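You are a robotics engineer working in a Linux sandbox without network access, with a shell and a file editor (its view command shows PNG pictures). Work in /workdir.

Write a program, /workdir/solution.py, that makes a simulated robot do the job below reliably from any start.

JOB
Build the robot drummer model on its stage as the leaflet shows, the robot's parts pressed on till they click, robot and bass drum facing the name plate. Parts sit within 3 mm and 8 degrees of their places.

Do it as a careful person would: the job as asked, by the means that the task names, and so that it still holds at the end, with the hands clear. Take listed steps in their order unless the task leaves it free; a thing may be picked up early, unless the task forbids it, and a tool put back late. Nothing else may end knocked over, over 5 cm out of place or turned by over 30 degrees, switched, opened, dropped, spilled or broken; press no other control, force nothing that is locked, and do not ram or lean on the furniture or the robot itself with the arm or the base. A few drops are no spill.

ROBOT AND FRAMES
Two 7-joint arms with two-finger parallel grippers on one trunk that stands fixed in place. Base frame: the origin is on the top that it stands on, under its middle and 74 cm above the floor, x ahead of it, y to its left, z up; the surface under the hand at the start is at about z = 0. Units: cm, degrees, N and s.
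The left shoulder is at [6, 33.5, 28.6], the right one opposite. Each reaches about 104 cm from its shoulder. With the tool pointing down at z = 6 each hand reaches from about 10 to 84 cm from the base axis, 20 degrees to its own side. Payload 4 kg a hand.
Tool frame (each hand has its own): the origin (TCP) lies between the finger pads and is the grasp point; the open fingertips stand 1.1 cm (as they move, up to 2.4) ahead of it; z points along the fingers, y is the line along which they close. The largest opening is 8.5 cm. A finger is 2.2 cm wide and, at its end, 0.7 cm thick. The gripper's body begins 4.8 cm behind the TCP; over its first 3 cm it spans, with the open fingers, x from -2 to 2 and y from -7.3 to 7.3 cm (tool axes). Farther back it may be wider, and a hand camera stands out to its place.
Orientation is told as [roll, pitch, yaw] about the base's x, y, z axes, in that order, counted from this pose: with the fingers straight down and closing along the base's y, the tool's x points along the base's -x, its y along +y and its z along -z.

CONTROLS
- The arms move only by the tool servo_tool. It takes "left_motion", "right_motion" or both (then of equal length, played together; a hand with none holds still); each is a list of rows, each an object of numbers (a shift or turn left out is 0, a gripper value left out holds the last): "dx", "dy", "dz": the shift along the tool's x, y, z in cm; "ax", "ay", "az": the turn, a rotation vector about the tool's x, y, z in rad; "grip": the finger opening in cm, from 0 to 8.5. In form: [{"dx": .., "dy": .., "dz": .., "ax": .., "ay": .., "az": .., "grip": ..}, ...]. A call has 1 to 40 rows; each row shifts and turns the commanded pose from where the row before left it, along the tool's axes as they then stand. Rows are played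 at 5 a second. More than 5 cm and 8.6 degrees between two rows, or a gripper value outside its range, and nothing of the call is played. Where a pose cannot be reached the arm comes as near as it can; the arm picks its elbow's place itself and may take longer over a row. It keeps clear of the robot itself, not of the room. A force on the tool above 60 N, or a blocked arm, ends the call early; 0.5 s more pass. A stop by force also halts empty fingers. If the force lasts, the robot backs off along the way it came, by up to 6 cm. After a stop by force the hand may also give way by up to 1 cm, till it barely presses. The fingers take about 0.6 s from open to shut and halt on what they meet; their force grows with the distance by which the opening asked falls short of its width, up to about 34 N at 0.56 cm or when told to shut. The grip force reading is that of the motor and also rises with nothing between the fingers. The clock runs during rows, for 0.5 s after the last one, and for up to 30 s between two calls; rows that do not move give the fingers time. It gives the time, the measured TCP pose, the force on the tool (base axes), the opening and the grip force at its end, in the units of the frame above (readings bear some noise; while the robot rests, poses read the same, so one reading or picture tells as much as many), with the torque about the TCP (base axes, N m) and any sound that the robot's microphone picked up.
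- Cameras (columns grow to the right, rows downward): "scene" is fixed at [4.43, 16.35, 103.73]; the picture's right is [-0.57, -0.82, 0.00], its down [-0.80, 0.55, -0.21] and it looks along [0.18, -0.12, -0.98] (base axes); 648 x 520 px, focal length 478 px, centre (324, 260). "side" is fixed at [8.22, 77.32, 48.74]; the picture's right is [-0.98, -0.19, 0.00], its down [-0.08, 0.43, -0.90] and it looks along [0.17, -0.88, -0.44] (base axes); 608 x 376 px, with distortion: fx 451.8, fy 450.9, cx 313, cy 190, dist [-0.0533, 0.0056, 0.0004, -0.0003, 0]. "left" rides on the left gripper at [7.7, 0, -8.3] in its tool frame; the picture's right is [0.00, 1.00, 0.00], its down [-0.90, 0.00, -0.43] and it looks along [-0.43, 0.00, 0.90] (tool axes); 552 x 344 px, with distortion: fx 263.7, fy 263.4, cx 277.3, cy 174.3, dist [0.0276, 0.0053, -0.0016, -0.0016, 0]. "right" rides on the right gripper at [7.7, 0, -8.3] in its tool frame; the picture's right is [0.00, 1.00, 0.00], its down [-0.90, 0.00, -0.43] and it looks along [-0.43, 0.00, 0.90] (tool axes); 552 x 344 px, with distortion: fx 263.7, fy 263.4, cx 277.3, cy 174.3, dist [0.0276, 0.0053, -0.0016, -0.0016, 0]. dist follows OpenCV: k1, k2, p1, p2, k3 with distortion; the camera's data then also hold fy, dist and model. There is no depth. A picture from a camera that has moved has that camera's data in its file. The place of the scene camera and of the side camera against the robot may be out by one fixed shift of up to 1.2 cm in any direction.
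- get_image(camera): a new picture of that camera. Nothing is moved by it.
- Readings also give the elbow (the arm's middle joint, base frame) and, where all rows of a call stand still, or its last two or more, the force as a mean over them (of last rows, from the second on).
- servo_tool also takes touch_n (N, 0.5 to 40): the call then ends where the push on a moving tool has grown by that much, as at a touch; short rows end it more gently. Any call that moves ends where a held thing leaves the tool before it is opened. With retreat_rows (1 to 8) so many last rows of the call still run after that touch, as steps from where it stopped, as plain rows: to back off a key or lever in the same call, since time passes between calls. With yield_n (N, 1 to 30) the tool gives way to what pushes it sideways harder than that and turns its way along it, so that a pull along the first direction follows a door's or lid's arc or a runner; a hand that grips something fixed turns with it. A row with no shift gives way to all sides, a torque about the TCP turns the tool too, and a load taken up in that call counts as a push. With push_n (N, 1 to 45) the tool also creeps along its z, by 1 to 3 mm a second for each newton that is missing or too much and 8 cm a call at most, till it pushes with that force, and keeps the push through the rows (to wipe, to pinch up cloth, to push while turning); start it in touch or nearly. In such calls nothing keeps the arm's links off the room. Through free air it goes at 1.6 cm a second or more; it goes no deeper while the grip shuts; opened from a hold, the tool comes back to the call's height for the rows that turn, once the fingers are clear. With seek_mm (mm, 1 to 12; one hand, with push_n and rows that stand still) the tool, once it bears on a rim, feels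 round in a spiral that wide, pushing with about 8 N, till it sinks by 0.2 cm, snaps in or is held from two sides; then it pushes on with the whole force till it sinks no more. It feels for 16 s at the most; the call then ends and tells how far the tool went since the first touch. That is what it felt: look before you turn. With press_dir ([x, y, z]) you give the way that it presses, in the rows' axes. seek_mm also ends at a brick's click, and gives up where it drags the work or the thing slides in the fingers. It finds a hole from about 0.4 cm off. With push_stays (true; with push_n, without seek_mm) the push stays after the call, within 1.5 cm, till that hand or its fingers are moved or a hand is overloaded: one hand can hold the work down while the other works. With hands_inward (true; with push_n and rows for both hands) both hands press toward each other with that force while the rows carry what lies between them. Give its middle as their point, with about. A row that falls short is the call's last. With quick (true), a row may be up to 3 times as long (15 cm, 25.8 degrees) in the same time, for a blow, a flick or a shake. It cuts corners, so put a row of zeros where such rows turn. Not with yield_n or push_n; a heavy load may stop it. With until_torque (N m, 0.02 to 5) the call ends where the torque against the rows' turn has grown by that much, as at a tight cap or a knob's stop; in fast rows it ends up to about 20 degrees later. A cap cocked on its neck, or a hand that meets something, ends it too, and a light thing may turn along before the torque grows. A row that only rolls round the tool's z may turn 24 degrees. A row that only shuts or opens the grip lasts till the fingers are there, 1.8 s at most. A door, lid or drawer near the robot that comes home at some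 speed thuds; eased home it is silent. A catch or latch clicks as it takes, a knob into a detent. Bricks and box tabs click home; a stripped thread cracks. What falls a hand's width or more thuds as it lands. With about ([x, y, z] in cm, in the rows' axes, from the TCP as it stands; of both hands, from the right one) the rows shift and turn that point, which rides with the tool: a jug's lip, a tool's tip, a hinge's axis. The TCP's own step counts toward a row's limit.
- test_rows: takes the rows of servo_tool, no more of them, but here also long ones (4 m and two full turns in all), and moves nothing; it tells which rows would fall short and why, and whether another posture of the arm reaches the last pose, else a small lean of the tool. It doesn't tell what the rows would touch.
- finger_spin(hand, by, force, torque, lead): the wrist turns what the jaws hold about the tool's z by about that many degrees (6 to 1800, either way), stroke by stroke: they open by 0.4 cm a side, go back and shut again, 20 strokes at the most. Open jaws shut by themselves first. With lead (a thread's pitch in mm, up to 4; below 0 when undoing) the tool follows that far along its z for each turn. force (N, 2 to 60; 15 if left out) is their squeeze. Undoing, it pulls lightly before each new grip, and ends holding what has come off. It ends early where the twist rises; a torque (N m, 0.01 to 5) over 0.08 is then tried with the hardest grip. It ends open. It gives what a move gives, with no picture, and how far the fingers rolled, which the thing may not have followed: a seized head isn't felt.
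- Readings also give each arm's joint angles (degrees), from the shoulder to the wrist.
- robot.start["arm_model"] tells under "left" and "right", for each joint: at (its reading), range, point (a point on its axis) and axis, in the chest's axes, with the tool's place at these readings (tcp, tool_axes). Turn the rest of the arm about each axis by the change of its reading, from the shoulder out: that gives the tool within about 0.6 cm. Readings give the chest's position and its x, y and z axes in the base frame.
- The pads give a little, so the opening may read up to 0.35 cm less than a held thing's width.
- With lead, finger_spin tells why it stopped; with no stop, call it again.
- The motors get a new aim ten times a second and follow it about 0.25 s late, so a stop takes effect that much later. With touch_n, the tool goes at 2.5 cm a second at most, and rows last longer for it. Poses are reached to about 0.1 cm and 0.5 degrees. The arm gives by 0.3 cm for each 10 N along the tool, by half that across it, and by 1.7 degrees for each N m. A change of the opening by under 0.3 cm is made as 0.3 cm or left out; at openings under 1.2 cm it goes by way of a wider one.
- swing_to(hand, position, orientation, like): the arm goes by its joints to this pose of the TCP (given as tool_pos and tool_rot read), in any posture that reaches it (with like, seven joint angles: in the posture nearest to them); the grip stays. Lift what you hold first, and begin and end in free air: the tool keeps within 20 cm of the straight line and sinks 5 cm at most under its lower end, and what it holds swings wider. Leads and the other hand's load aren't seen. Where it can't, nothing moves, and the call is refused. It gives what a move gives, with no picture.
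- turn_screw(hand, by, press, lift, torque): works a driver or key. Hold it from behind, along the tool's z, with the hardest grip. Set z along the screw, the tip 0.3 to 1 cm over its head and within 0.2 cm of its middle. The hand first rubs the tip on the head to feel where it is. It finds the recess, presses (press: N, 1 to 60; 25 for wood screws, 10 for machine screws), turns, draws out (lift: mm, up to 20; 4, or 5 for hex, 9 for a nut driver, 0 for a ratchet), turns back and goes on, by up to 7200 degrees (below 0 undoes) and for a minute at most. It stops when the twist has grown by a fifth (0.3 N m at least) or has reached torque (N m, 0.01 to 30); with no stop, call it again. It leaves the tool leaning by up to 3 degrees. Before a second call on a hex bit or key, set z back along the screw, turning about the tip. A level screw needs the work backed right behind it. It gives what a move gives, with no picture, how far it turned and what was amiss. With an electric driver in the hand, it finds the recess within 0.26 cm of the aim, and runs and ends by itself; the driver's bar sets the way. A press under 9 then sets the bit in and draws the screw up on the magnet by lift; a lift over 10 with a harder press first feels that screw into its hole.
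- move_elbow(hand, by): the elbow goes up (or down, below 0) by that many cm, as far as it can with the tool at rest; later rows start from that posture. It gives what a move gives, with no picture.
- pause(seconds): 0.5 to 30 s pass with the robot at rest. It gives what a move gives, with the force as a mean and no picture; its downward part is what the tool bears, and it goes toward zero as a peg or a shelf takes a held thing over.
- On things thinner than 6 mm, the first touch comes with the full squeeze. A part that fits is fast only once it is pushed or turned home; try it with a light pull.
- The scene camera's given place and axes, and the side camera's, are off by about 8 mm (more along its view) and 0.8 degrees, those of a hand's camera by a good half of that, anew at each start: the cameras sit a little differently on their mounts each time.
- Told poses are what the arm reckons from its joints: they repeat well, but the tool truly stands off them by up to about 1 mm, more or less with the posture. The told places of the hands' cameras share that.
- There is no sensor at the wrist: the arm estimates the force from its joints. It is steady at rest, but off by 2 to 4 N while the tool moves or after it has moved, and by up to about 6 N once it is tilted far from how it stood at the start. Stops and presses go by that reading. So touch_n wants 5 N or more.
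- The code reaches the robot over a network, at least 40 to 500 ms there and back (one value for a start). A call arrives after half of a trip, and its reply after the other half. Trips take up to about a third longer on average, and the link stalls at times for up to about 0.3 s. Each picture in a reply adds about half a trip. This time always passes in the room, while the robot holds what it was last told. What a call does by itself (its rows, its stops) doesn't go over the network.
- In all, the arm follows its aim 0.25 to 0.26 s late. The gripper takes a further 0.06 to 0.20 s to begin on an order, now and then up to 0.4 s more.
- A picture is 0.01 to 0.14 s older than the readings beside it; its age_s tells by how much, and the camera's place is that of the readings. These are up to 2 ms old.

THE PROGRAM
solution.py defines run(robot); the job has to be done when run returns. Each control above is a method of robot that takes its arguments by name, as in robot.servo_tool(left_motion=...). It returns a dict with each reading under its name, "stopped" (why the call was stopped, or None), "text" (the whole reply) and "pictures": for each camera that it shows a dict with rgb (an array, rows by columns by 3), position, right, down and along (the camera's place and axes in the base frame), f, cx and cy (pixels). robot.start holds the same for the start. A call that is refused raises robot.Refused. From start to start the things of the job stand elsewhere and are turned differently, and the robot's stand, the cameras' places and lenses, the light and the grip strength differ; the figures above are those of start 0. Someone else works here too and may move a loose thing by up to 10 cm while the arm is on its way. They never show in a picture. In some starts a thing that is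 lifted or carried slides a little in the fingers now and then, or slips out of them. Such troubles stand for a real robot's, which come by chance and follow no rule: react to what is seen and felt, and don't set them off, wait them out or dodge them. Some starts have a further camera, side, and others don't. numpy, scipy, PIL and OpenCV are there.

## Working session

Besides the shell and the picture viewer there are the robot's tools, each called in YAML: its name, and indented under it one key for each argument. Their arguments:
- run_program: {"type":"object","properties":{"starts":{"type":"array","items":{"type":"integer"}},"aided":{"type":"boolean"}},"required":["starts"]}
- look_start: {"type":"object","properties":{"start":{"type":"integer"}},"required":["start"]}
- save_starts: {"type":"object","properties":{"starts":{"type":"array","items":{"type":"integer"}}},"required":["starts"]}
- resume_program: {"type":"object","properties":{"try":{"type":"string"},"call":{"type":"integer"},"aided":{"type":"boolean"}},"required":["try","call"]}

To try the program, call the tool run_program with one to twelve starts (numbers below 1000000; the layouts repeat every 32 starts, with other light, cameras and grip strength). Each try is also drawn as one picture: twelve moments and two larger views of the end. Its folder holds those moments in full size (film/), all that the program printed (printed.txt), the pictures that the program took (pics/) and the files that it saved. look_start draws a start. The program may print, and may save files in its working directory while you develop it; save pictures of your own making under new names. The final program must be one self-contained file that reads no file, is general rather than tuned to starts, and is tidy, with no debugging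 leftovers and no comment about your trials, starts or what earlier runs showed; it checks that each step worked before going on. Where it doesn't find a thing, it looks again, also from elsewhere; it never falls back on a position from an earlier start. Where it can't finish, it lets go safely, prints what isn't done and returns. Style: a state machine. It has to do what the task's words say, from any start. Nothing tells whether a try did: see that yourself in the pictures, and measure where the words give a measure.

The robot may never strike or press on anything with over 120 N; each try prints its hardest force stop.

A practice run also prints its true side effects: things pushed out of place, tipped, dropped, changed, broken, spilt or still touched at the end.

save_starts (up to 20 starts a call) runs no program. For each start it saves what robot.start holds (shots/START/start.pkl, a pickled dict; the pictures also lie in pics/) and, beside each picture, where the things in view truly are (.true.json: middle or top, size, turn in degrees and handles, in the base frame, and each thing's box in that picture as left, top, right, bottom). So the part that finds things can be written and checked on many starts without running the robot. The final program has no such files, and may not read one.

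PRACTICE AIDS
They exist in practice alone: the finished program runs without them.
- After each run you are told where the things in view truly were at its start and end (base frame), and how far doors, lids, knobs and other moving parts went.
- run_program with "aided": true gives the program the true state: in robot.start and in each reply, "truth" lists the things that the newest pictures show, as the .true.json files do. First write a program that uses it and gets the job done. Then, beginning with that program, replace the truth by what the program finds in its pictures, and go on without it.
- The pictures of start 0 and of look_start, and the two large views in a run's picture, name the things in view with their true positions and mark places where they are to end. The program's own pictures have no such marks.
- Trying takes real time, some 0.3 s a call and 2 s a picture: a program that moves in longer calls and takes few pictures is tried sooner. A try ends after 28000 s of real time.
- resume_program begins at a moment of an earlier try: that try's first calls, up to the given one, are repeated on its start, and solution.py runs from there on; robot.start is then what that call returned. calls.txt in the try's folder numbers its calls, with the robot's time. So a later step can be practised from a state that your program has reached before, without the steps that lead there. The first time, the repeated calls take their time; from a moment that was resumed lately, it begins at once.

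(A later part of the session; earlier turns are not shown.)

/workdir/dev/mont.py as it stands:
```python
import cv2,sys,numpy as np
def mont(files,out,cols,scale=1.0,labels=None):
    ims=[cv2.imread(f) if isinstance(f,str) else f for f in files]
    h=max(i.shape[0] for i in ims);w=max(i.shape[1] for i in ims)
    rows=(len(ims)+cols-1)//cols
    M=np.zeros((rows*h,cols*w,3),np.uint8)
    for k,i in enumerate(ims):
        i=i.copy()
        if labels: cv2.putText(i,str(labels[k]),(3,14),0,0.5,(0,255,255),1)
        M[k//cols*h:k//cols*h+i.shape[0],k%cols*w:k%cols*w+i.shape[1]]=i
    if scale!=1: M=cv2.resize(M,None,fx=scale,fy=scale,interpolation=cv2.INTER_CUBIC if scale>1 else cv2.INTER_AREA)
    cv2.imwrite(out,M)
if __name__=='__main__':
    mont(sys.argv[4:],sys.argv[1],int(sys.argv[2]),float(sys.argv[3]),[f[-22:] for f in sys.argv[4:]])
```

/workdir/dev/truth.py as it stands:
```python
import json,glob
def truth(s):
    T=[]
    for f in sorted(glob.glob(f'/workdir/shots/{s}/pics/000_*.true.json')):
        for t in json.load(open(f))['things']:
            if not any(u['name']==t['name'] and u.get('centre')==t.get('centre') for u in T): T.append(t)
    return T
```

```bash
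cd /workdir && ls dev dev/src && cat dev/build.sh && cat dev/src/10_base.py dev/src/20_models.py dev/src/21_parts.py
```

```text
dev:
base0.py
build.sh
cal0.py
cam.py
crop.py
data.py
devlib.py
dv.py
fake.py
kin0.py
mont.py
ortho.py
pm.py
py
src
truth.py

dev/src:
10_base.py
20_models.py
21_parts.py
30_vision.py
40_motion.py
#!/bin/bash
# usage: build.sh [extra files]
cd /workdir; cat dev/src/[0-9]*.py "$@" > solution.py
"""Builds the robot drummer model on its stage.

The hand cameras find the parts by fitting solid models of them to the pictures. A state machine takes
the parts in the leaflet's order: it picks each up, passes it to the other hand if it lies awkwardly,
lines it up over its peg, seats it and checks the result. Units are cm, N and s; poses are 4 x 4 matrices.
"""
import functools
import itertools

import cv2
import numpy as np
from scipy import ndimage
from scipy.spatial import ConvexHull
from scipy.spatial.transform import Rotation

# ---------------------------------------------------------------------------------------------- poses

EYE = np.eye(4)
X, Y, Z = np.eye(3)
inverse = np.linalg.inv


class Setback(Exception):
    """A step did not come off as planned."""


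def length(vectors):
    return np.linalg.norm(vectors, axis=-1)


def unit(vectors):
    return np.asarray(vectors, float) / np.maximum(length(vectors), 1e-9)[..., None]


def pose(position=(0, 0, 0), rotation=np.eye(3)):
    """A pose, or a stack of poses, from positions and rotation matrices."""
    result = np.zeros(np.broadcast_shapes(np.shape(position)[:-1], np.shape(rotation)[:-2]) + (4, 4))
    result[..., :3, :3], result[..., :3, 3], result[..., 3, 3] = rotation, position, 1
    return result


def shift(x=0, y=0, z=0):
    return pose((x, y, z))


def spin(vectors):
    """Rotation matrices for rotation vectors in radians."""
    return Rotation.from_rotvec(np.reshape(vectors, (-1, 3))).as_matrix().reshape(np.shape(vectors) + (3,))


def turn(axis, degrees):
    return pose(rotation=spin(np.multiply.outer(np.radians(degrees), axis)))


def from_motion(motion):
    """The pose for a shift and a rotation vector, six numbers in all."""
    return pose(motion[..., :3], spin(motion[..., 3:]))


def to_motion(frame):
    return np.concatenate([frame[..., :3, 3], Rotation.from_matrix(frame[..., :3, :3]).as_rotvec()], -1)


def axes(z, x_hint):
    """The rotation with this z axis whose x axis is nearest to the hint."""
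    z = unit(z)
    y = unit(np.cross(z, x_hint))
    return np.stack(np.broadcast_arrays(np.cross(y, z), y, z), -1)


def carry(frames, points):
    """The points (n x 3) as moved by a pose or by each pose of a stack."""
    return points @ np.swapaxes(frames[..., :3, :3], -1, -2) + frames[..., None, :3, 3]


def angle(a, b):
    """Degrees between unit vectors."""
    return np.degrees(np.arccos(np.clip(np.sum(a * b, -1), -1, 1)))


def all_round(count):
    """Evenly spread directions."""
    z = (2 * np.arange(count) + 1) / count - 1
    azimuth = np.arange(count) * np.pi * (3 - 5 ** 0.5)
    return np.c_[np.sqrt(1 - z * z) * np.cos(azimuth), np.sqrt(1 - z * z) * np.sin(azimuth), z]


# --------------------------------------------------------------------------------------------- solids

GREEN, BROWN, BLUE, RED, YELLOW, CREAM, GREY, DARK, STEEL = range(9)


class Piece:
    """A convex solid of one colour: the hull of its points, and a coarser hull for distances and rays."""

    def __init__(self, colour, points, corners=None):
        self.colour = colour
        self.points = np.asarray(points, float)
        self.corners = self.points if corners is None else np.asarray(corners, float)
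        normals = unit(np.unique(ConvexHull(self.corners).equations[:, :3].round(4) + 0.0, axis=0))
        self.planes = np.c_[normals, -(self.points @ normals.T).max(0)]


def block(colour, x, y, z, rounding=0.0, place=EYE):
    """A box between the given bounds."""
    corners = np.array(list(itertools.product(x, y, z)), float)
    points = corners
    if rounding:
        bulge = unit([c for c in itertools.product(range(4), repeat=3) if sum(c) == 3]) - 1
        points = (corners[:, None] + np.sign(corners - corners.mean(0))[:, None] * rounding * bulge).reshape(-1, 3)
    return Piece(colour, carry(place, points), carry(place, corners))


def rod(colour, start, end, radius, end_radius=None):
    """A cylinder or a cone between two points."""
    a = np.arange(36) * np.pi / 18
    ring = np.c_[np.cos(a), np.sin(a)] @ axes(np.subtract(end, start), (0.6, 0.64, 0.48))[:, :2].T
    points = np.vstack([start + radius * ring, end + (end_radius or radius) * ring])
    return Piece(colour, points, points[::3])


def disc(colour, radius, z, top_radius=None, at=(0, 0)):
    """An upright cylinder or cone between two heights."""
    return rod(colour, (*at, z[0]), (*at, z[1]), radius, top_radius)


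def mirrored(*pieces, flip=(-1, 1, 1)):
    return [*pieces, *(Piece(p.colour, p.points * flip, p.corners * flip) for p in pieces)]


class Shape:
    """A union of pieces."""

    def __init__(self, *pieces):
        self.pieces = pieces
        self.colours = np.array([p.colour for p in pieces])
        self.planes = np.vstack([p.planes for p in pieces]).astype(np.float32)
        bounds = np.cumsum([0] + [len(p.planes) for p in pieces])
        self.spans = [slice(a, b) for a, b in zip(bounds, bounds[1:])]
        self.corners = np.vstack([p.corners for p in pieces])
        self.centre = (self.corners.min(0) + self.corners.max(0)) / 2
        self.radius = length(self.corners - self.centre).max()

    def distances(self, points):
        """The least distance from each piece to each point (pieces x points), below zero inside."""
        heights = self.planes[:, :3] @ np.float32(points).reshape(-1, 3).T
        heights += self.planes[:, 3:]
        return np.array([heights[span].max(0) for span in self.spans])

    def distance(self, points):
        flat = points.reshape(-1, 3)
        chunks = [self.distances(flat[i:i + 4000]).min(0) for i in range(0, max(len(flat), 1), 4000)]
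        return np.concatenate(chunks).reshape(points.shape[:-1])

    def hits(self, origins, rays, margin=0.0):
        """How far along each ray each piece, grown by the margin, begins (pieces x rays); inf for a miss."""
        heights = self.planes[:, :3] @ np.float32(origins).reshape(-1, 3).T + self.planes[:, 3:] - margin
        slopes = self.planes[:, :3] @ np.float32(rays).T + 1e-9
        reach = -heights / slopes
        ins, outs = np.where(slopes < 0, reach, -np.inf), np.where(slopes < 0, np.inf, reach)
        enter = np.array([ins[span].max(0) for span in self.spans])
        leave = np.array([outs[span].min(0) for span in self.spans])
        return np.where((enter < leave) & (enter > 0), enter, np.inf)

    def skin(self):
        """Points spread evenly over the outside: places, normals, piece numbers and the area of each."""
        hulls = [ConvexHull(p.points) for p in self.pieces]
        faces = np.vstack([h.points[h.simplices] for h in hulls])
        normals = np.vstack([h.equations[:, :3] for h in hulls])
        owners = np.repeat(np.arange(len(hulls)), [len(h.simplices) for h in hulls])
        areas = np.cumsum(length(np.cross(faces[:, 1] - faces[:, 0], faces[:, 2] - faces[:, 0])) / 2)
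        count = 3000
        chosen = np.searchsorted(areas, (np.arange(count) + 0.5) * areas[-1] / count)
        points = np.einsum('ij,ijk->ik', np.random.default_rng(0).dirichlet(np.ones(3), count), faces[chosen])
        outside = np.flatnonzero(self.distance(points + 0.03 * normals[chosen]) > 0)
        kept, apart = [outside[0]], np.inf
        while len(kept) < 260:
            apart = np.minimum(apart, length(points[outside] - points[kept[-1]]))
            kept.append(outside[apart.argmax()])
        return points[kept], normals[chosen[kept]], owners[chosen[kept]], areas[-1] * len(outside) / count / len(kept)

    def probes(self):
        """The points that stand for the shape in checks for collisions."""
        tips = [p.points[np.unique((p.points @ all_round(14).T).argmax(0))] for p in self.pieces]
        tips = np.vstack(tips)
        return np.vstack([self.skin[0][:140], tips[self.distance(tips) > -0.05]]).astype(np.float32)

    def gap(self, other, frames):
        """The room between this shape and another at each of its poses in this shape's frame."""
        gaps = self.distance(carry(frames, other.centre[None]))[:, 0] - other.radius
        near = gaps < 3
        if near.any():
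            gaps[near] = self.distance(carry(np.float32(frames[near]), other.probes)).min(1)
        return gaps


def gap_between(shape, frames, other, other_frames):
    """The room between two shapes; the finer one is probed against the coarser one."""
    if shape.radius < other.radius:
        return other.gap(shape, inverse(other_frames) @ frames)
    return shape.gap(other, inverse(frames) @ other_frames)


# --------------------------------------------------------------------------------------------- models


def fingertip_reach(width):
    """How far the fingertips stand ahead of the TCP at this opening."""
    return np.sqrt(5.75 ** 2 - (width / 2 - 0.57) ** 2) - 3.3


def gripper(width):
    return gripper_shape(round(float(width), 1))


@functools.cache
def gripper_shape(width):
    def prism(half, *outline):
        return Piece(DARK, [(x, y, z) for x in (-half, half) for y, z in outline])

    y, z, shut = width / 2, fingertip_reach(width), 1 - width / 8.5
    knuckle = (6.8 - 0.65 * shut ** 2, -8.7 + 2.5 * shut)
    finger = (block(DARK, (-1.1, 1.1), (y, y + 0.8), (z - 3.75, z)),
              prism(0.8, (y + 0.7, z - 0.5), (y + 1.3, z - 0.9), (y + 1.4, z - 4), (y + 0.7, z - 4)),
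              prism(1.35, (y + 0.2, z - 3.8), (y + 1.4, z - 3.1), (y + 3.1, z - 4.7), (y + 3.1, z - 5.6), (y + 0.2, z - 5)),
              prism(1.95, (y + 0.15, z - 4.1), (y + 1.2, z - 3.8), (y + 1.5, z - 4.7), (2.2, -8), (0.7, -7.6)),
              prism(1.3, (y + 3.15, z - 5), knuckle, (knuckle[0] - 0.3, knuckle[1] - 0.7), (3, -9.2), (y + 1, z - 5)))
    return Shape(*mirrored(*finger, flip=(1, -1, 1)),
                 block(DARK, (-2, 2), (-3.7, 3.7), (-8, -6.3)),
                 disc(DARK, 3.9, (-16, -7.8)),
                 block(DARK, (3, 10.5), (-2.5, 2.5), (-16, -7.4)),
                 block(GREY, (0, 8), (-4.6, 4.6), (-20, -14.5)))


def drum(radius, bottom, top, foot):
    return Shape(disc(RED, radius - 0.06, (bottom - 0.02, top - 0.1)),
                 disc(STEEL, radius, (bottom, bottom + 0.3)),
                 disc(STEEL, radius, (top - 0.3, top - 0.03)),
                 disc(CREAM, radius - 0.12, (top - 0.1, top)), *foot)


def legs():
    return Shape(block(BLUE, (-1.8, 1.8), (-1.2, 1.2), (3.5, 4.7), 0.2),
                 block(STEEL, (-0.3, 0.3), (-0.3, 0.3), (4.7, 5.5)),
                 block(DARK, (-1.3, 1.3), (-1.3, 1.3), (0, 1.2), 0.15),
                 disc(DARK, 1.7, (3.0, 3.5)),
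                 disc(STEEL, 0.4, (1.2, 3.0)),
                 *mirrored(block(BLUE, (0.5, 1.7), (-3.6, -1.15), (3.55, 4.65), 0.2),
                           block(STEEL, (0.7, 1.5), (-3.5, -2.7), (0.7, 3.55), 0.15),
                           block(YELLOW, (0.5, 1.7), (-4.4, -2.4), (0, 0.8), 0.2)))


def torso():
    return Shape(block(BLUE, (-2.1, 2.1), (-1.4, 1.4), (0, 4.1), 0.25),
                 block(DARK, (-1.3, 1.3), (-1.43, -1.3), (1.2, 3.1)),
                 disc(DARK, 0.8, (4.1, 4.5)),
                 block(STEEL, (-0.3, 0.3), (-0.3, 0.3), (4.5, 5.3)),
                 *mirrored(block(DARK, (2.1, 3.9), (-0.7, 0.7), (2.0, 2.5), 0.05),
                           block(STEEL, (2.8, 3.4), (-0.3, 0.3), (2.5, 3.3))))


def arm():
    return Shape(block(BLUE, (-0.75, 0.75), (-0.75, 0.75), (0, 1.5), 0.3),
                 block(STEEL, (-0.45, 0.45), (-2.1, -0.7), (0, 1.0), 0.2),
                 block(BLUE, (-0.6, 0.6), (-3.3, -2.1), (0, 1.2), 0.25),
                 block(YELLOW, (-0.5, 0.5), (-4.2, -3.3), (0, 1.1), 0.25),
                 rod(YELLOW, (0, -3.8, 0.9), (0, -5.8, 2.8), 0.15))


def head():
    return Shape(block(BLUE, (-1.5, 1.5), (-1.3, 1.3), (0, 2.3), 0.4),
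                 block(DARK, (-1.15, 1.15), (-1.33, -1.2), (0.4, 1.9)),
                 block(DARK, (-1.1, 1.1), (-0.15, 0.15), (2.3, 2.5)),
                 *mirrored(rod(DARK, (1.5, 0, 1.1), (1.9, 0, 1.1), 0.65),
                           rod(DARK, (1.75, 0, 1.7), (1.15, 0, 2.4), 0.14),
                           rod(YELLOW, (0.55, -1.3, 1.35), (0.55, -1.36, 1.35), 0.3)))


def bass():
    return Shape(block(DARK, (-2.2, 2.2), (-1.8, 1.8), (0, 1.2), 0.1),
                 rod(RED, (0, -1.9, 4.2), (0, 2.02, 4.2), 3.0),
                 rod(STEEL, (0, -1.97, 4.2), (0, -1.7, 4.2), 3.1),
                 rod(STEEL, (0, 1.7, 4.2), (0, 1.99, 4.2), 3.1),
                 rod(CREAM, (0, -2.0, 4.2), (0, -1.9, 4.2), 2.9),
                 rod(DARK, (0, -2.02, 4.2), (0, -1.9, 4.2), 1.35),
                 rod(YELLOW, (0, -2.04, 4.2), (0, -1.9, 4.2), 0.45),
                 block(STEEL, (-3.3, 3.3), (-0.6, 0.6), (7.5, 7.8)),
                 *mirrored(disc(STEEL, 0.3, (7.8, 8.7), 0.22, (2.7, 0))))


def stand():
    return Shape(disc(STEEL, 1.4, (0, 1.2)),
                 disc(STEEL, 0.25, (1.2, 10.8)),
                 disc(DARK, 0.5, (4.6, 6.5)),
                 disc(DARK, 0.7, (9.3, 9.9)))


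def cymbal(radius):
    return Shape(disc(YELLOW, radius, (0.03, 0.7), 0.65), disc(YELLOW, 0.65, (0.6, 1.6)))


def stage():
    return Shape(block(DARK, (-12.5, 12.5), (-9.5, 9.5), (0, 1.6), 0.2),
                 block(BROWN, (-11.8, 11.8), (-8.8, 8.8), (1.6, 1.602)),
                 block(YELLOW, (-3.6, 3.6), (-9.51, -9.5), (0.3, 1.3)),
                 *mirrored(block(CREAM, (10.85, 11.15), (-8.15, 8.15), (1.602, 1.604))),
                 *mirrored(block(CREAM, (-11.15, 11.15), (7.85, 8.15), (1.602, 1.604)), flip=(1, -1, 1)),
                 block(STEEL, (-0.3, 0.3), (5.5, 6.1), (1.6, 2.5)),
                 block(STEEL, (-0.3, 0.3), (-5.5, -4.9), (1.6, 2.5)),
                 *mirrored(disc(STEEL, 0.3, (1.6, 2.5), 0.25, (6.6, 2.8)),
                           disc(STEEL, 0.3, (1.6, 2.5), 0.25, (9.8, -5.2))))
```

```bash
cd /workdir && cat dev/src/30_vision.py && cat dev/dv.py dev/data.py
```

```text
# ------------------------------------------------------------------------------------------- pictures

# Per colour class: log red/green, log blue/green and log brightness against the board, and their spreads.
PALETTE = np.array([[-0.45, -0.25, 0.0, 0.09, 0.06, 0.4],
                    [0.2, -0.25, 0.1, 0.07, 0.07, 0.3],
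                    [-0.5, 0.25, 0.0, 0.2, 0.1, 0.45],
                    [0.95, -0.05, -0.3, 0.3, 0.12, 0.45],
                    [0.28, -0.9, 0.3, 0.12, 0.35, 0.45],
                    [0.04, -0.12, 0.7, 0.04, 0.05, 0.2],
                    [0.0, -0.01, 0.3, 0.05, 0.05, 0.35],
                    [0.0, 0.0, -0.7, 0.09, 0.08, 0.35]])
# How often a piece of each colour shows as each class.
SHOWS_AS = np.vstack([0.84 * np.eye(8) + 0.02, [0.14, 0.06, 0.02, 0.03, 0.02, 0.15, 0.43, 0.15]])


def camera_pose(data):
    return pose(data['position'], Rotation.from_matrix(np.array([data['right'], data['down'], data['along']]).T).as_matrix())


def tones(rgb):
    logs = np.log(np.float32(rgb) + 10)
    return np.stack([logs[..., 0] - logs[..., 1], logs[..., 2] - logs[..., 1], np.log(np.float32(rgb).mean(-1) + 10)], -1)


class Picture:
    """A picture from a hand camera, freed of distortion, with the grippers that may hide things in it."""

    def __init__(self, hand, data, screens):
        self.hand, self.screens = hand, screens
        self.told = camera_pose(data)
        self.focal, self.middle = data['f'], np.array([data['cx'], data['cy']])
        self.size = np.array(data['rgb'].shape[1::-1])
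        lens = np.array([[data['f'], 0, data['cx']], [0, data.get('fy', data['f']), data['cy']], [0, 0, 1]])
        ideal = np.array([[data['f'], 0, data['cx']], [0, data['f'], data['cy']], [0, 0, 1]])
        maps = cv2.initUndistortRectifyMap(lens, np.array(data.get('dist', [0.0] * 5)), None, ideal, self.size, cv2.CV_32FC1)
        self.rgb = cv2.remap(np.uint8(data['rgb']), *maps, cv2.INTER_CUBIC, borderMode=cv2.BORDER_REPLICATE)

    @property
    def camera(self):
        return self.told @ self.hand.mount

    def project(self, points, camera=None):
        """Pixels of the points, and whether they are in the picture."""
        camera = self.camera if camera is None else camera
        local = (points - camera[:3, 3]) @ camera[:3, :3]
        pixels = self.focal * local[..., :2] / np.maximum(local[..., 2:], 0.1) + self.middle
        return pixels, (local[..., 2] > 3) & ((pixels > 6) & (pixels < self.size - 7)).all(-1)

    def contrast(self):
        return np.float32(self.rgb) @ np.float32([[0.2, 1, -0.5], [0.25, -1, -0.5], [0.15, 0, 1]])

    def classes(self):
        """The chance of each colour class at each pixel."""
        tone = tones(cv2.GaussianBlur(self.rgb, (3, 3), 0.6))
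        board = tone[(np.abs(tone[..., :2] - PALETTE[GREEN, :2]) < (0.2, 0.15)).all(-1)]
        if len(board) > 3000:
            tone -= np.percentile(board, 50, axis=0).astype(np.float32) - np.float32(PALETTE[GREEN, :3])
        else:
            tone[..., 2] -= np.median(tone[..., 2])
        misfit = np.stack([(((tone - row[:3]) / row[3:]) ** 2).sum(-1) for row in np.float32(PALETTE)], -1)
        odds = (1 + misfit / 6) ** -4.5 / np.float32(PALETTE[:, 3:].prod(1))
        return odds / odds.sum(-1, keepdims=True)


def blocked(origin, points, solids, margin=0.1):
    """Which of the points are hidden from the origin by any of the solids (shape, pose)."""
    hidden = np.zeros(len(points), bool)
    reach, rays = length(points - origin), unit(points - origin)
    for shape, frame in solids:
        towards = carry(frame, shape.centre[None])[0] - origin
        along = rays @ towards
        near = ~hidden & (towards @ towards - along ** 2 < shape.radius ** 2) & (along - shape.radius < reach)
        if near.any():
            hits = shape.hits(carry(inverse(frame), origin[None]), rays[near] @ frame[:3, :3], margin).min(0)
            hidden[near] = hits < reach[near] - 0.3 - 3 * margin
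    return hidden


def outline(picture, camera, shape, frame, solids):
    """Points on the visible edges of a shape: places, outward normals, their pieces and the colours beside them."""
    eye = carry(inverse(frame), camera[None, :3, 3])[0]
    points, tangents, owners = [], [], []
    for index, piece in enumerate(shape.pieces):
        heights = piece.planes @ np.r_[eye, 1]
        if heights.max() < 0.5:
            continue
        local = (piece.points - eye) @ axes(-piece.planes[heights.argmax(), :3], (0.6, 0.64, 0.48))
        ring = piece.points[cv2.convexHull(np.float32(local[:, :2] / local[:, 2:]), returnPoints=False)[:, 0]]
        sides = np.roll(ring, -1, 0) - ring
        sight = ring + sides / 2 - eye
        spans = length(np.cross(sides, sight)) / length(sight) ** 2 * picture.focal
        ends = np.cumsum(spans)
        marks = np.arange(1.3, ends[-1], max(2.5, ends[-1] / 240))
        side = np.searchsorted(ends, marks)
        points.append(ring[side] + sides[side] * (1 - (ends[side] - marks) / spans[side])[:, None])
        tangents.append(sides[side])
        owners.append(np.full(len(side), index))
    points, tangents, owners = (np.concatenate(values) for values in (points, tangents, owners))
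    keep = picture.project(carry(frame, points), camera)[1]
    points, tangents, owners = points[keep], tangents[keep], owners[keep]
    reach, rays = length(points - eye), unit(points - eye)
    normals = unit(np.cross(tangents, rays))
    front, beside = (shape.hits(eye, rays + pixels / picture.focal * normals) for pixels in (0, 1.5))
    front[owners, np.arange(len(owners))] = beside[owners, np.arange(len(owners))] = np.inf
    outside = np.where(np.isfinite(beside.min(0)), shape.colours[beside.argmin(0)], -1)
    keep = (front.min(0) > reach - 0.06) & (shape.colours[owners] != outside)
    points, normals = carry(frame, points), normals @ frame[:3, :3].T
    keep[keep] = ~blocked(camera[:3, 3], points[keep], solids)
    return points[keep], normals[keep], owners[keep], outside[keep]


def find_edges(picture, pixels, normals, inside, outside, reach):
    """Searches along each normal for the edge between the two colours: offsets in pixels, and their weights."""
    steps = np.arange(-reach - 3, reach + 3.1, 0.5)
    grid = np.float32(pixels[:, None] + steps[:, None] * normals[:, None])
    profile = cv2.remap(picture.contrast, grid, None, cv2.INTER_CUBIC, borderMode=cv2.BORDER_REPLICATE)
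    slope = length(ndimage.gaussian_filter1d(profile, 1.3, axis=1, order=1)) * 2
    column, row = np.clip(np.int32(grid + 0.5), 0, picture.size - 1).transpose(2, 0, 1)
    inner = SHOWS_AS[inside]
    outer = np.where(outside[:, None] < 0, (1 - inner) / 7, SHOWS_AS[outside])
    belongs = np.einsum('isk,ik->is', picture.classes[row, column], inner / (inner + outer))
    fall = ndimage.correlate1d(belongs, np.array([1, 1, 2, 2, 1, 0, -1, -2, -2, -1, -1]) / 7, axis=1)
    peak = (slope >= np.roll(slope, 1, 1)) & (slope > np.roll(slope, -1, 1)) & (np.abs(steps) <= reach)
    merit = peak * slope / (slope + 6) * np.maximum(0.12 + fall, 0.01)
    best = np.clip((merit / (1 + (steps / reach) ** 2)).argmax(1), 1, len(steps) - 2)
    each = np.arange(len(best))
    before, at, after = (slope[each, best + k] for k in (-1, 0, 1))
    offsets = steps[best] + 0.25 * np.clip((before - after) / (before - 2 * at + after - 1e-6), -1, 1)
    return offsets, np.minimum(merit[each, best] * 2.5, 1)


class Guess:
    """A frame that the pictures are to settle, with how far (cm, degrees) it may be from its first pose."""

    def __init__(self, first, shifts, turns, parent=None):
        self.parent = parent
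        self.first = inverse(parent.pose) @ first if parent else first
        self.spread = np.r_[np.ones(3) * shifts, np.ones(3) * np.radians(turns)]
        self.change = EYE

    @property
    def pose(self):
        return (self.parent.pose if self.parent else EYE) @ self.first @ self.change


def settle(models, pictures, solids, reaches=(6, 4, 3, 2), mounts=None):
    """Moves the guesses till the edges of the models (shape, guess, offset) lie on those in the pictures.

    Each picture's camera may give a little, and with mounts (a guess for each hand) the cameras' mounts too.
    Returns, for each model and picture, the share of edge points that were found and their number.
    """
    wobbles = [Guess(EYE, 0.06, 0.12) for _ in pictures]
    guesses = [guess for _, guess, _ in models] + wobbles + list((mounts or {}).values())
    columns = {guess: slice(6 * i, 6 * i + 6) for i, guess in enumerate(guesses)}
    firmness = np.concatenate([guess.spread for guess in guesses]) ** -2.0
    found, counts = np.zeros((2, len(models), len(pictures)))

    def lever(frame, points, pulls):
        pulls = pulls @ frame[:3, :3]
        return np.c_[pulls, np.cross(carry(inverse(frame), points), pulls)]

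    for reach in reaches:
        rows, gaps, weights = [np.zeros((0, len(firmness)))], [[]], [[]]
        placed = [(shape, guess.pose @ offset) for shape, guess, offset in models]
        for (m, (shape, guess, _)), (p, picture) in itertools.product(enumerate(models), enumerate(pictures)):
            camera = picture.camera @ (mounts[picture.hand].pose if mounts else EYE) @ wobbles[p].pose
            others = [*solids, *picture.screens, *placed[:m], *placed[m + 1:]]
            points, normals, owners, outside = outline(picture, camera, *placed[m], others)
            found[m, p], counts[m, p] = 0, len(points)
            if not len(points):
                continue
            flat = (normals @ camera[:3, :3])[:, :2]
            pixels = picture.project(points, camera)[0]
            offsets, weight = find_edges(picture, pixels, unit(flat), shape.colours[owners], outside, reach)
            pulls = normals * (picture.focal / ((points - camera[:3, 3]) @ camera[:3, 2]) / length(flat))[:, None]
            row = np.zeros((len(points), len(firmness)))
            for moved in filter(None, (guess, guess.parent)):
                row[:, columns[moved]] = lever(moved.pose, points, pulls)
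            for moved in filter(None, (wobbles[p], mounts and mounts[picture.hand])):
                row[:, columns[moved]] = -lever(camera, points, pulls)
            rows.append(row), gaps.append(offsets), weights.append(weight)
            found[m, p] = np.mean(weight * (np.abs(offsets) < 1.2))
        rows, gaps, weights = np.vstack(rows), np.concatenate(gaps), np.concatenate(weights)
        changes = np.concatenate([to_motion(guess.change) for guess in guesses])
        step, scale = np.zeros(len(firmness)), reach
        for _ in range(4):
            weighted = rows.T * weights / (1 + ((gaps - rows @ step) / scale) ** 2)
            step = np.linalg.solve(weighted @ rows + np.diag(firmness), weighted @ gaps - firmness * changes)
            scale = max(scale / 2, reach / 4)
        for guess, span in columns.items():
            guess.change = guess.change @ from_motion(step[span])
    return found, counts


import sys,time; sys.path[:0]=['/workdir','/workdir/dev']
import glob,re,types,pickle
import numpy as np,cv2
np.set_printoptions(precision=2,suppress=True,linewidth=170)
S=types.ModuleType('S');exec(compile(''.join(open(f).read() for f in sorted(glob.glob('/workdir/dev/src/[0-9]*.py'))),'/workdir/tmp/lib.py','exec'),S.__dict__)
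open('/workdir/tmp/lib.py','w').write(''.join(open(f).read() for f in sorted(glob.glob('/workdir/dev/src/[0-9]*.py'))))
from data import shots
from mont import mont
from truth import truth
class H:
    def __init__(s,n): s.name=n;s.mount=np.eye(4)
def pics(run):
    hands={n:H(n) for n in ('left','right')};L=shots(run)
    for l in L:
        l['pic']=S.Picture(hands[l['hand']],l['cam'],[(S.gripper(l['widths'][n]),l['tools'][n]) for n in hands])
    return L,hands
COL=[(0,255,0),(0,128,255),(255,255,0),(255,0,255),(0,0,255),(0,255,255),(255,255,255),(0,255,0),(0,100,255)]
def draw(pic,placed,centre=None,size=110,scale=4,solids=(),rot=True):
    cam=pic.camera
    if centre is None: centre=pic.project(S.carry(placed[0][1],placed[0][0].centre[None]))[0][0]
    M=np.array([[scale,0,scale*(size/2-centre[0])],[0,scale,scale*(size/2-centre[1])]],float)
    im=cv2.warpAffine((255*(pic.rgb[...,::-1]/255.)**.8).astype(np.uint8),M,(int(size*scale),int(size*scale)),flags=cv2.INTER_CUBIC)
    for i,(sh,fr) in enumerate(placed):
        P,N,a,b=S.outline(pic,cam,sh,fr,[*solids,*pic.screens,*placed[:i],*placed[i+1:]])
        if not len(P): continue
        uv=pic.project(P)[0]@M[:,:2].T+M[:,2]
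        for q,c in zip(uv,sh.colours[a]): cv2.circle(im,(int(q[0]*16),int(q[1]*16)),16,COL[c],-1,cv2.LINE_AA,4)
    return cv2.rotate(im,cv2.ROTATE_180) if rot else im
def calibrate(L,hands,T0,shape,reaches=(14,10,7,5,3,2,2)):
    g=S.Guess(T0,(1,1,.01),(.02,.02,3));m={h:S.Guess(S.EYE,.6,.6) for h in hands.values()}
    P=[l['pic'] for l in L]
    f,c=S.settle([(shape,g,S.EYE)],P,[],reaches,m)
    for h in m: h.mount=h.mount@m[h].pose
    return g.pose,f
def mo(T):
    v=S.to_motion(T);return np.r_[v[:3],np.degrees(v[3:])]

def oldpics(run,hands):
    import json
    out=[]
    for f in sorted(glob.glob(f'/workdir/runs/{run}*/pics/*.png')):
        n=f[:-4].split('_')[-1]
        if n not in hands or '/000_' in f: continue
        c=json.load(open(f[:-4]+'.json'));c['rgb']=cv2.imread(f)[...,::-1].copy()
        cam=S.pose((7.7,0,-8.3),S.axes((-.4304,0,.9026),(0,1,0)))
        out.append(dict(pic=S.Picture(hands[n],c,[(S.gripper(8.5),S.camera_pose(c)@S.inverse(cam))]),file=f,n=f.split('/')[-1][:3]))
    return out
def true_pose(t,shape):
    return S.pose(t['centre'])@S.turn(S.Z,t['yaw'])@S.pose(-shape.centre*(1,1,0)-(0,0,t['size'][2]/2))
def fitdims(src,call,groups,rounds=(4,3,2,2,2),sig=.15,fixed=()):
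    """groups: (pictures, Guess, solids). src: function source."""
    lits=[];
    for li,line in enumerate(src.split('\n')):
        for m in re.finditer(r'(?<![\w.])\d+\.\d+',line): lits.append((li,m.start(),m.end(),float(m.group())))
    keys=sorted({(l[0],l[3]) for l in lits if l[3] not in fixed and '#fix' not in src.split('\n')[l[0]]});x0=np.array([k[1] for k in keys]);x=x0.copy()
    def text(x,fmt='%.5f'):
        L=src.split('\n')
        for li,a,b,v in lits[::-1]:
            if (li,v) in keys: L[li]=L[li][:a]+fmt%x[keys.index((li,v))]+L[li][b:]
        return '\n'.join(L)
    def build(x):
        ns=dict(S.__dict__);exec(text(x),ns);return eval(call,ns)
    for reach in rounds:
        sh=build(x);D=[(build(x+d),build(x-d)) for d in np.eye(len(x))*.004]
        n=len(x)+6*len(groups);A=[];b=[];W=[]
        for gi,(P,g,sol) in enumerate(groups):
            S.settle([(sh,g,S.EYE)],P,sol,(reach+1,reach))
            for p in P:
                cam=p.camera;pts,nor,own,out=S.outline(p,cam,sh,g.pose,[*sol,*p.screens])
                if not len(pts): continue
                flat=(nor@cam[:3,:3])[:,:2];o,w=S.find_edges(p,p.project(pts)[0],S.unit(flat),sh.colours[own],out,reach)
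                pull=nor*(p.focal/((pts-cam[:3,3])@cam[:3,2])/S.length(flat))[:,None]@g.pose[:3,:3];loc=S.carry(S.inverse(g.pose),pts)
                J=np.zeros((len(pts),n));J[:,len(x)+6*gi:len(x)+6*gi+6]=np.c_[pull,np.cross(loc,pull)]
                for k in np.unique(own):
                    m=own==k;V=sh.pieces[k].points;dn=S.length(loc[m][:,None]-V);sup=pull[m]@V.T;sup=(sup-sup.max(1,keepdims=True))/S.length(pull[m])[:,None]
                    ww=np.exp(sup/.01)/(dn+.02);ww/=ww.sum(1,keepdims=True)
                    for j,(a,c) in enumerate(D):
                        dV=(a.pieces[k].points-c.pieces[k].points)/.008
                        if np.abs(dV).max()>1e-3: J[m,j]=((ww@dV)*pull[m]).sum(1)
                A.append(J);b.append(o);W.append(w)
        A=np.vstack(A);b=np.concatenate(b);W=np.concatenate(W)
        fi=np.r_[np.full(len(x),sig),np.concatenate([g.spread for _,g,_ in groups])]**-2.;c0=np.r_[x-x0,np.concatenate([S.to_motion(g.change) for _,g,_ in groups])];st=np.zeros(n)
        for sc in (reach,reach/2,reach/3,reach/3):
            wt=A.T*W/(1+((b-A@st)/sc)**2);Hs=wt@A+np.diag(fi);st=np.linalg.solve(Hs,wt@b-fi*c0)
        x=x+st[:len(x)]
        for gi,(_,g,_) in enumerate(groups): g.change=g.change@S.from_motion(st[len(x)+6*gi:][:6])
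    print(text(x,'%.2f'),'\n  med res %.2f'%np.median(np.abs(b)))
    return build(x)
def source(name,f='/workdir/dev/src/21_parts.py'):
    s=open(f).read();a=s.index(f'def {name}(');return s[a:s.index('\n\n\n',a)]
import sys,glob,pickle,json,cv2,numpy as np
def shots(run):
    d=glob.glob(f'/workdir/runs/{run}*')[0];L=pickle.load(open(d+'/log.pkl','rb'))
    F=sorted((f for f in glob.glob(d+'/pics/*.png') if '/000_' not in f),key=lambda x:int(x.split('/')[-1].split('_')[0]))
    for l,f in zip(L,F):
        c=json.load(open(f[:-4]+'.json'));c['rgb']=cv2.imread(f)[...,::-1].copy();l['cam']=c;l['file']=f
    return L
```

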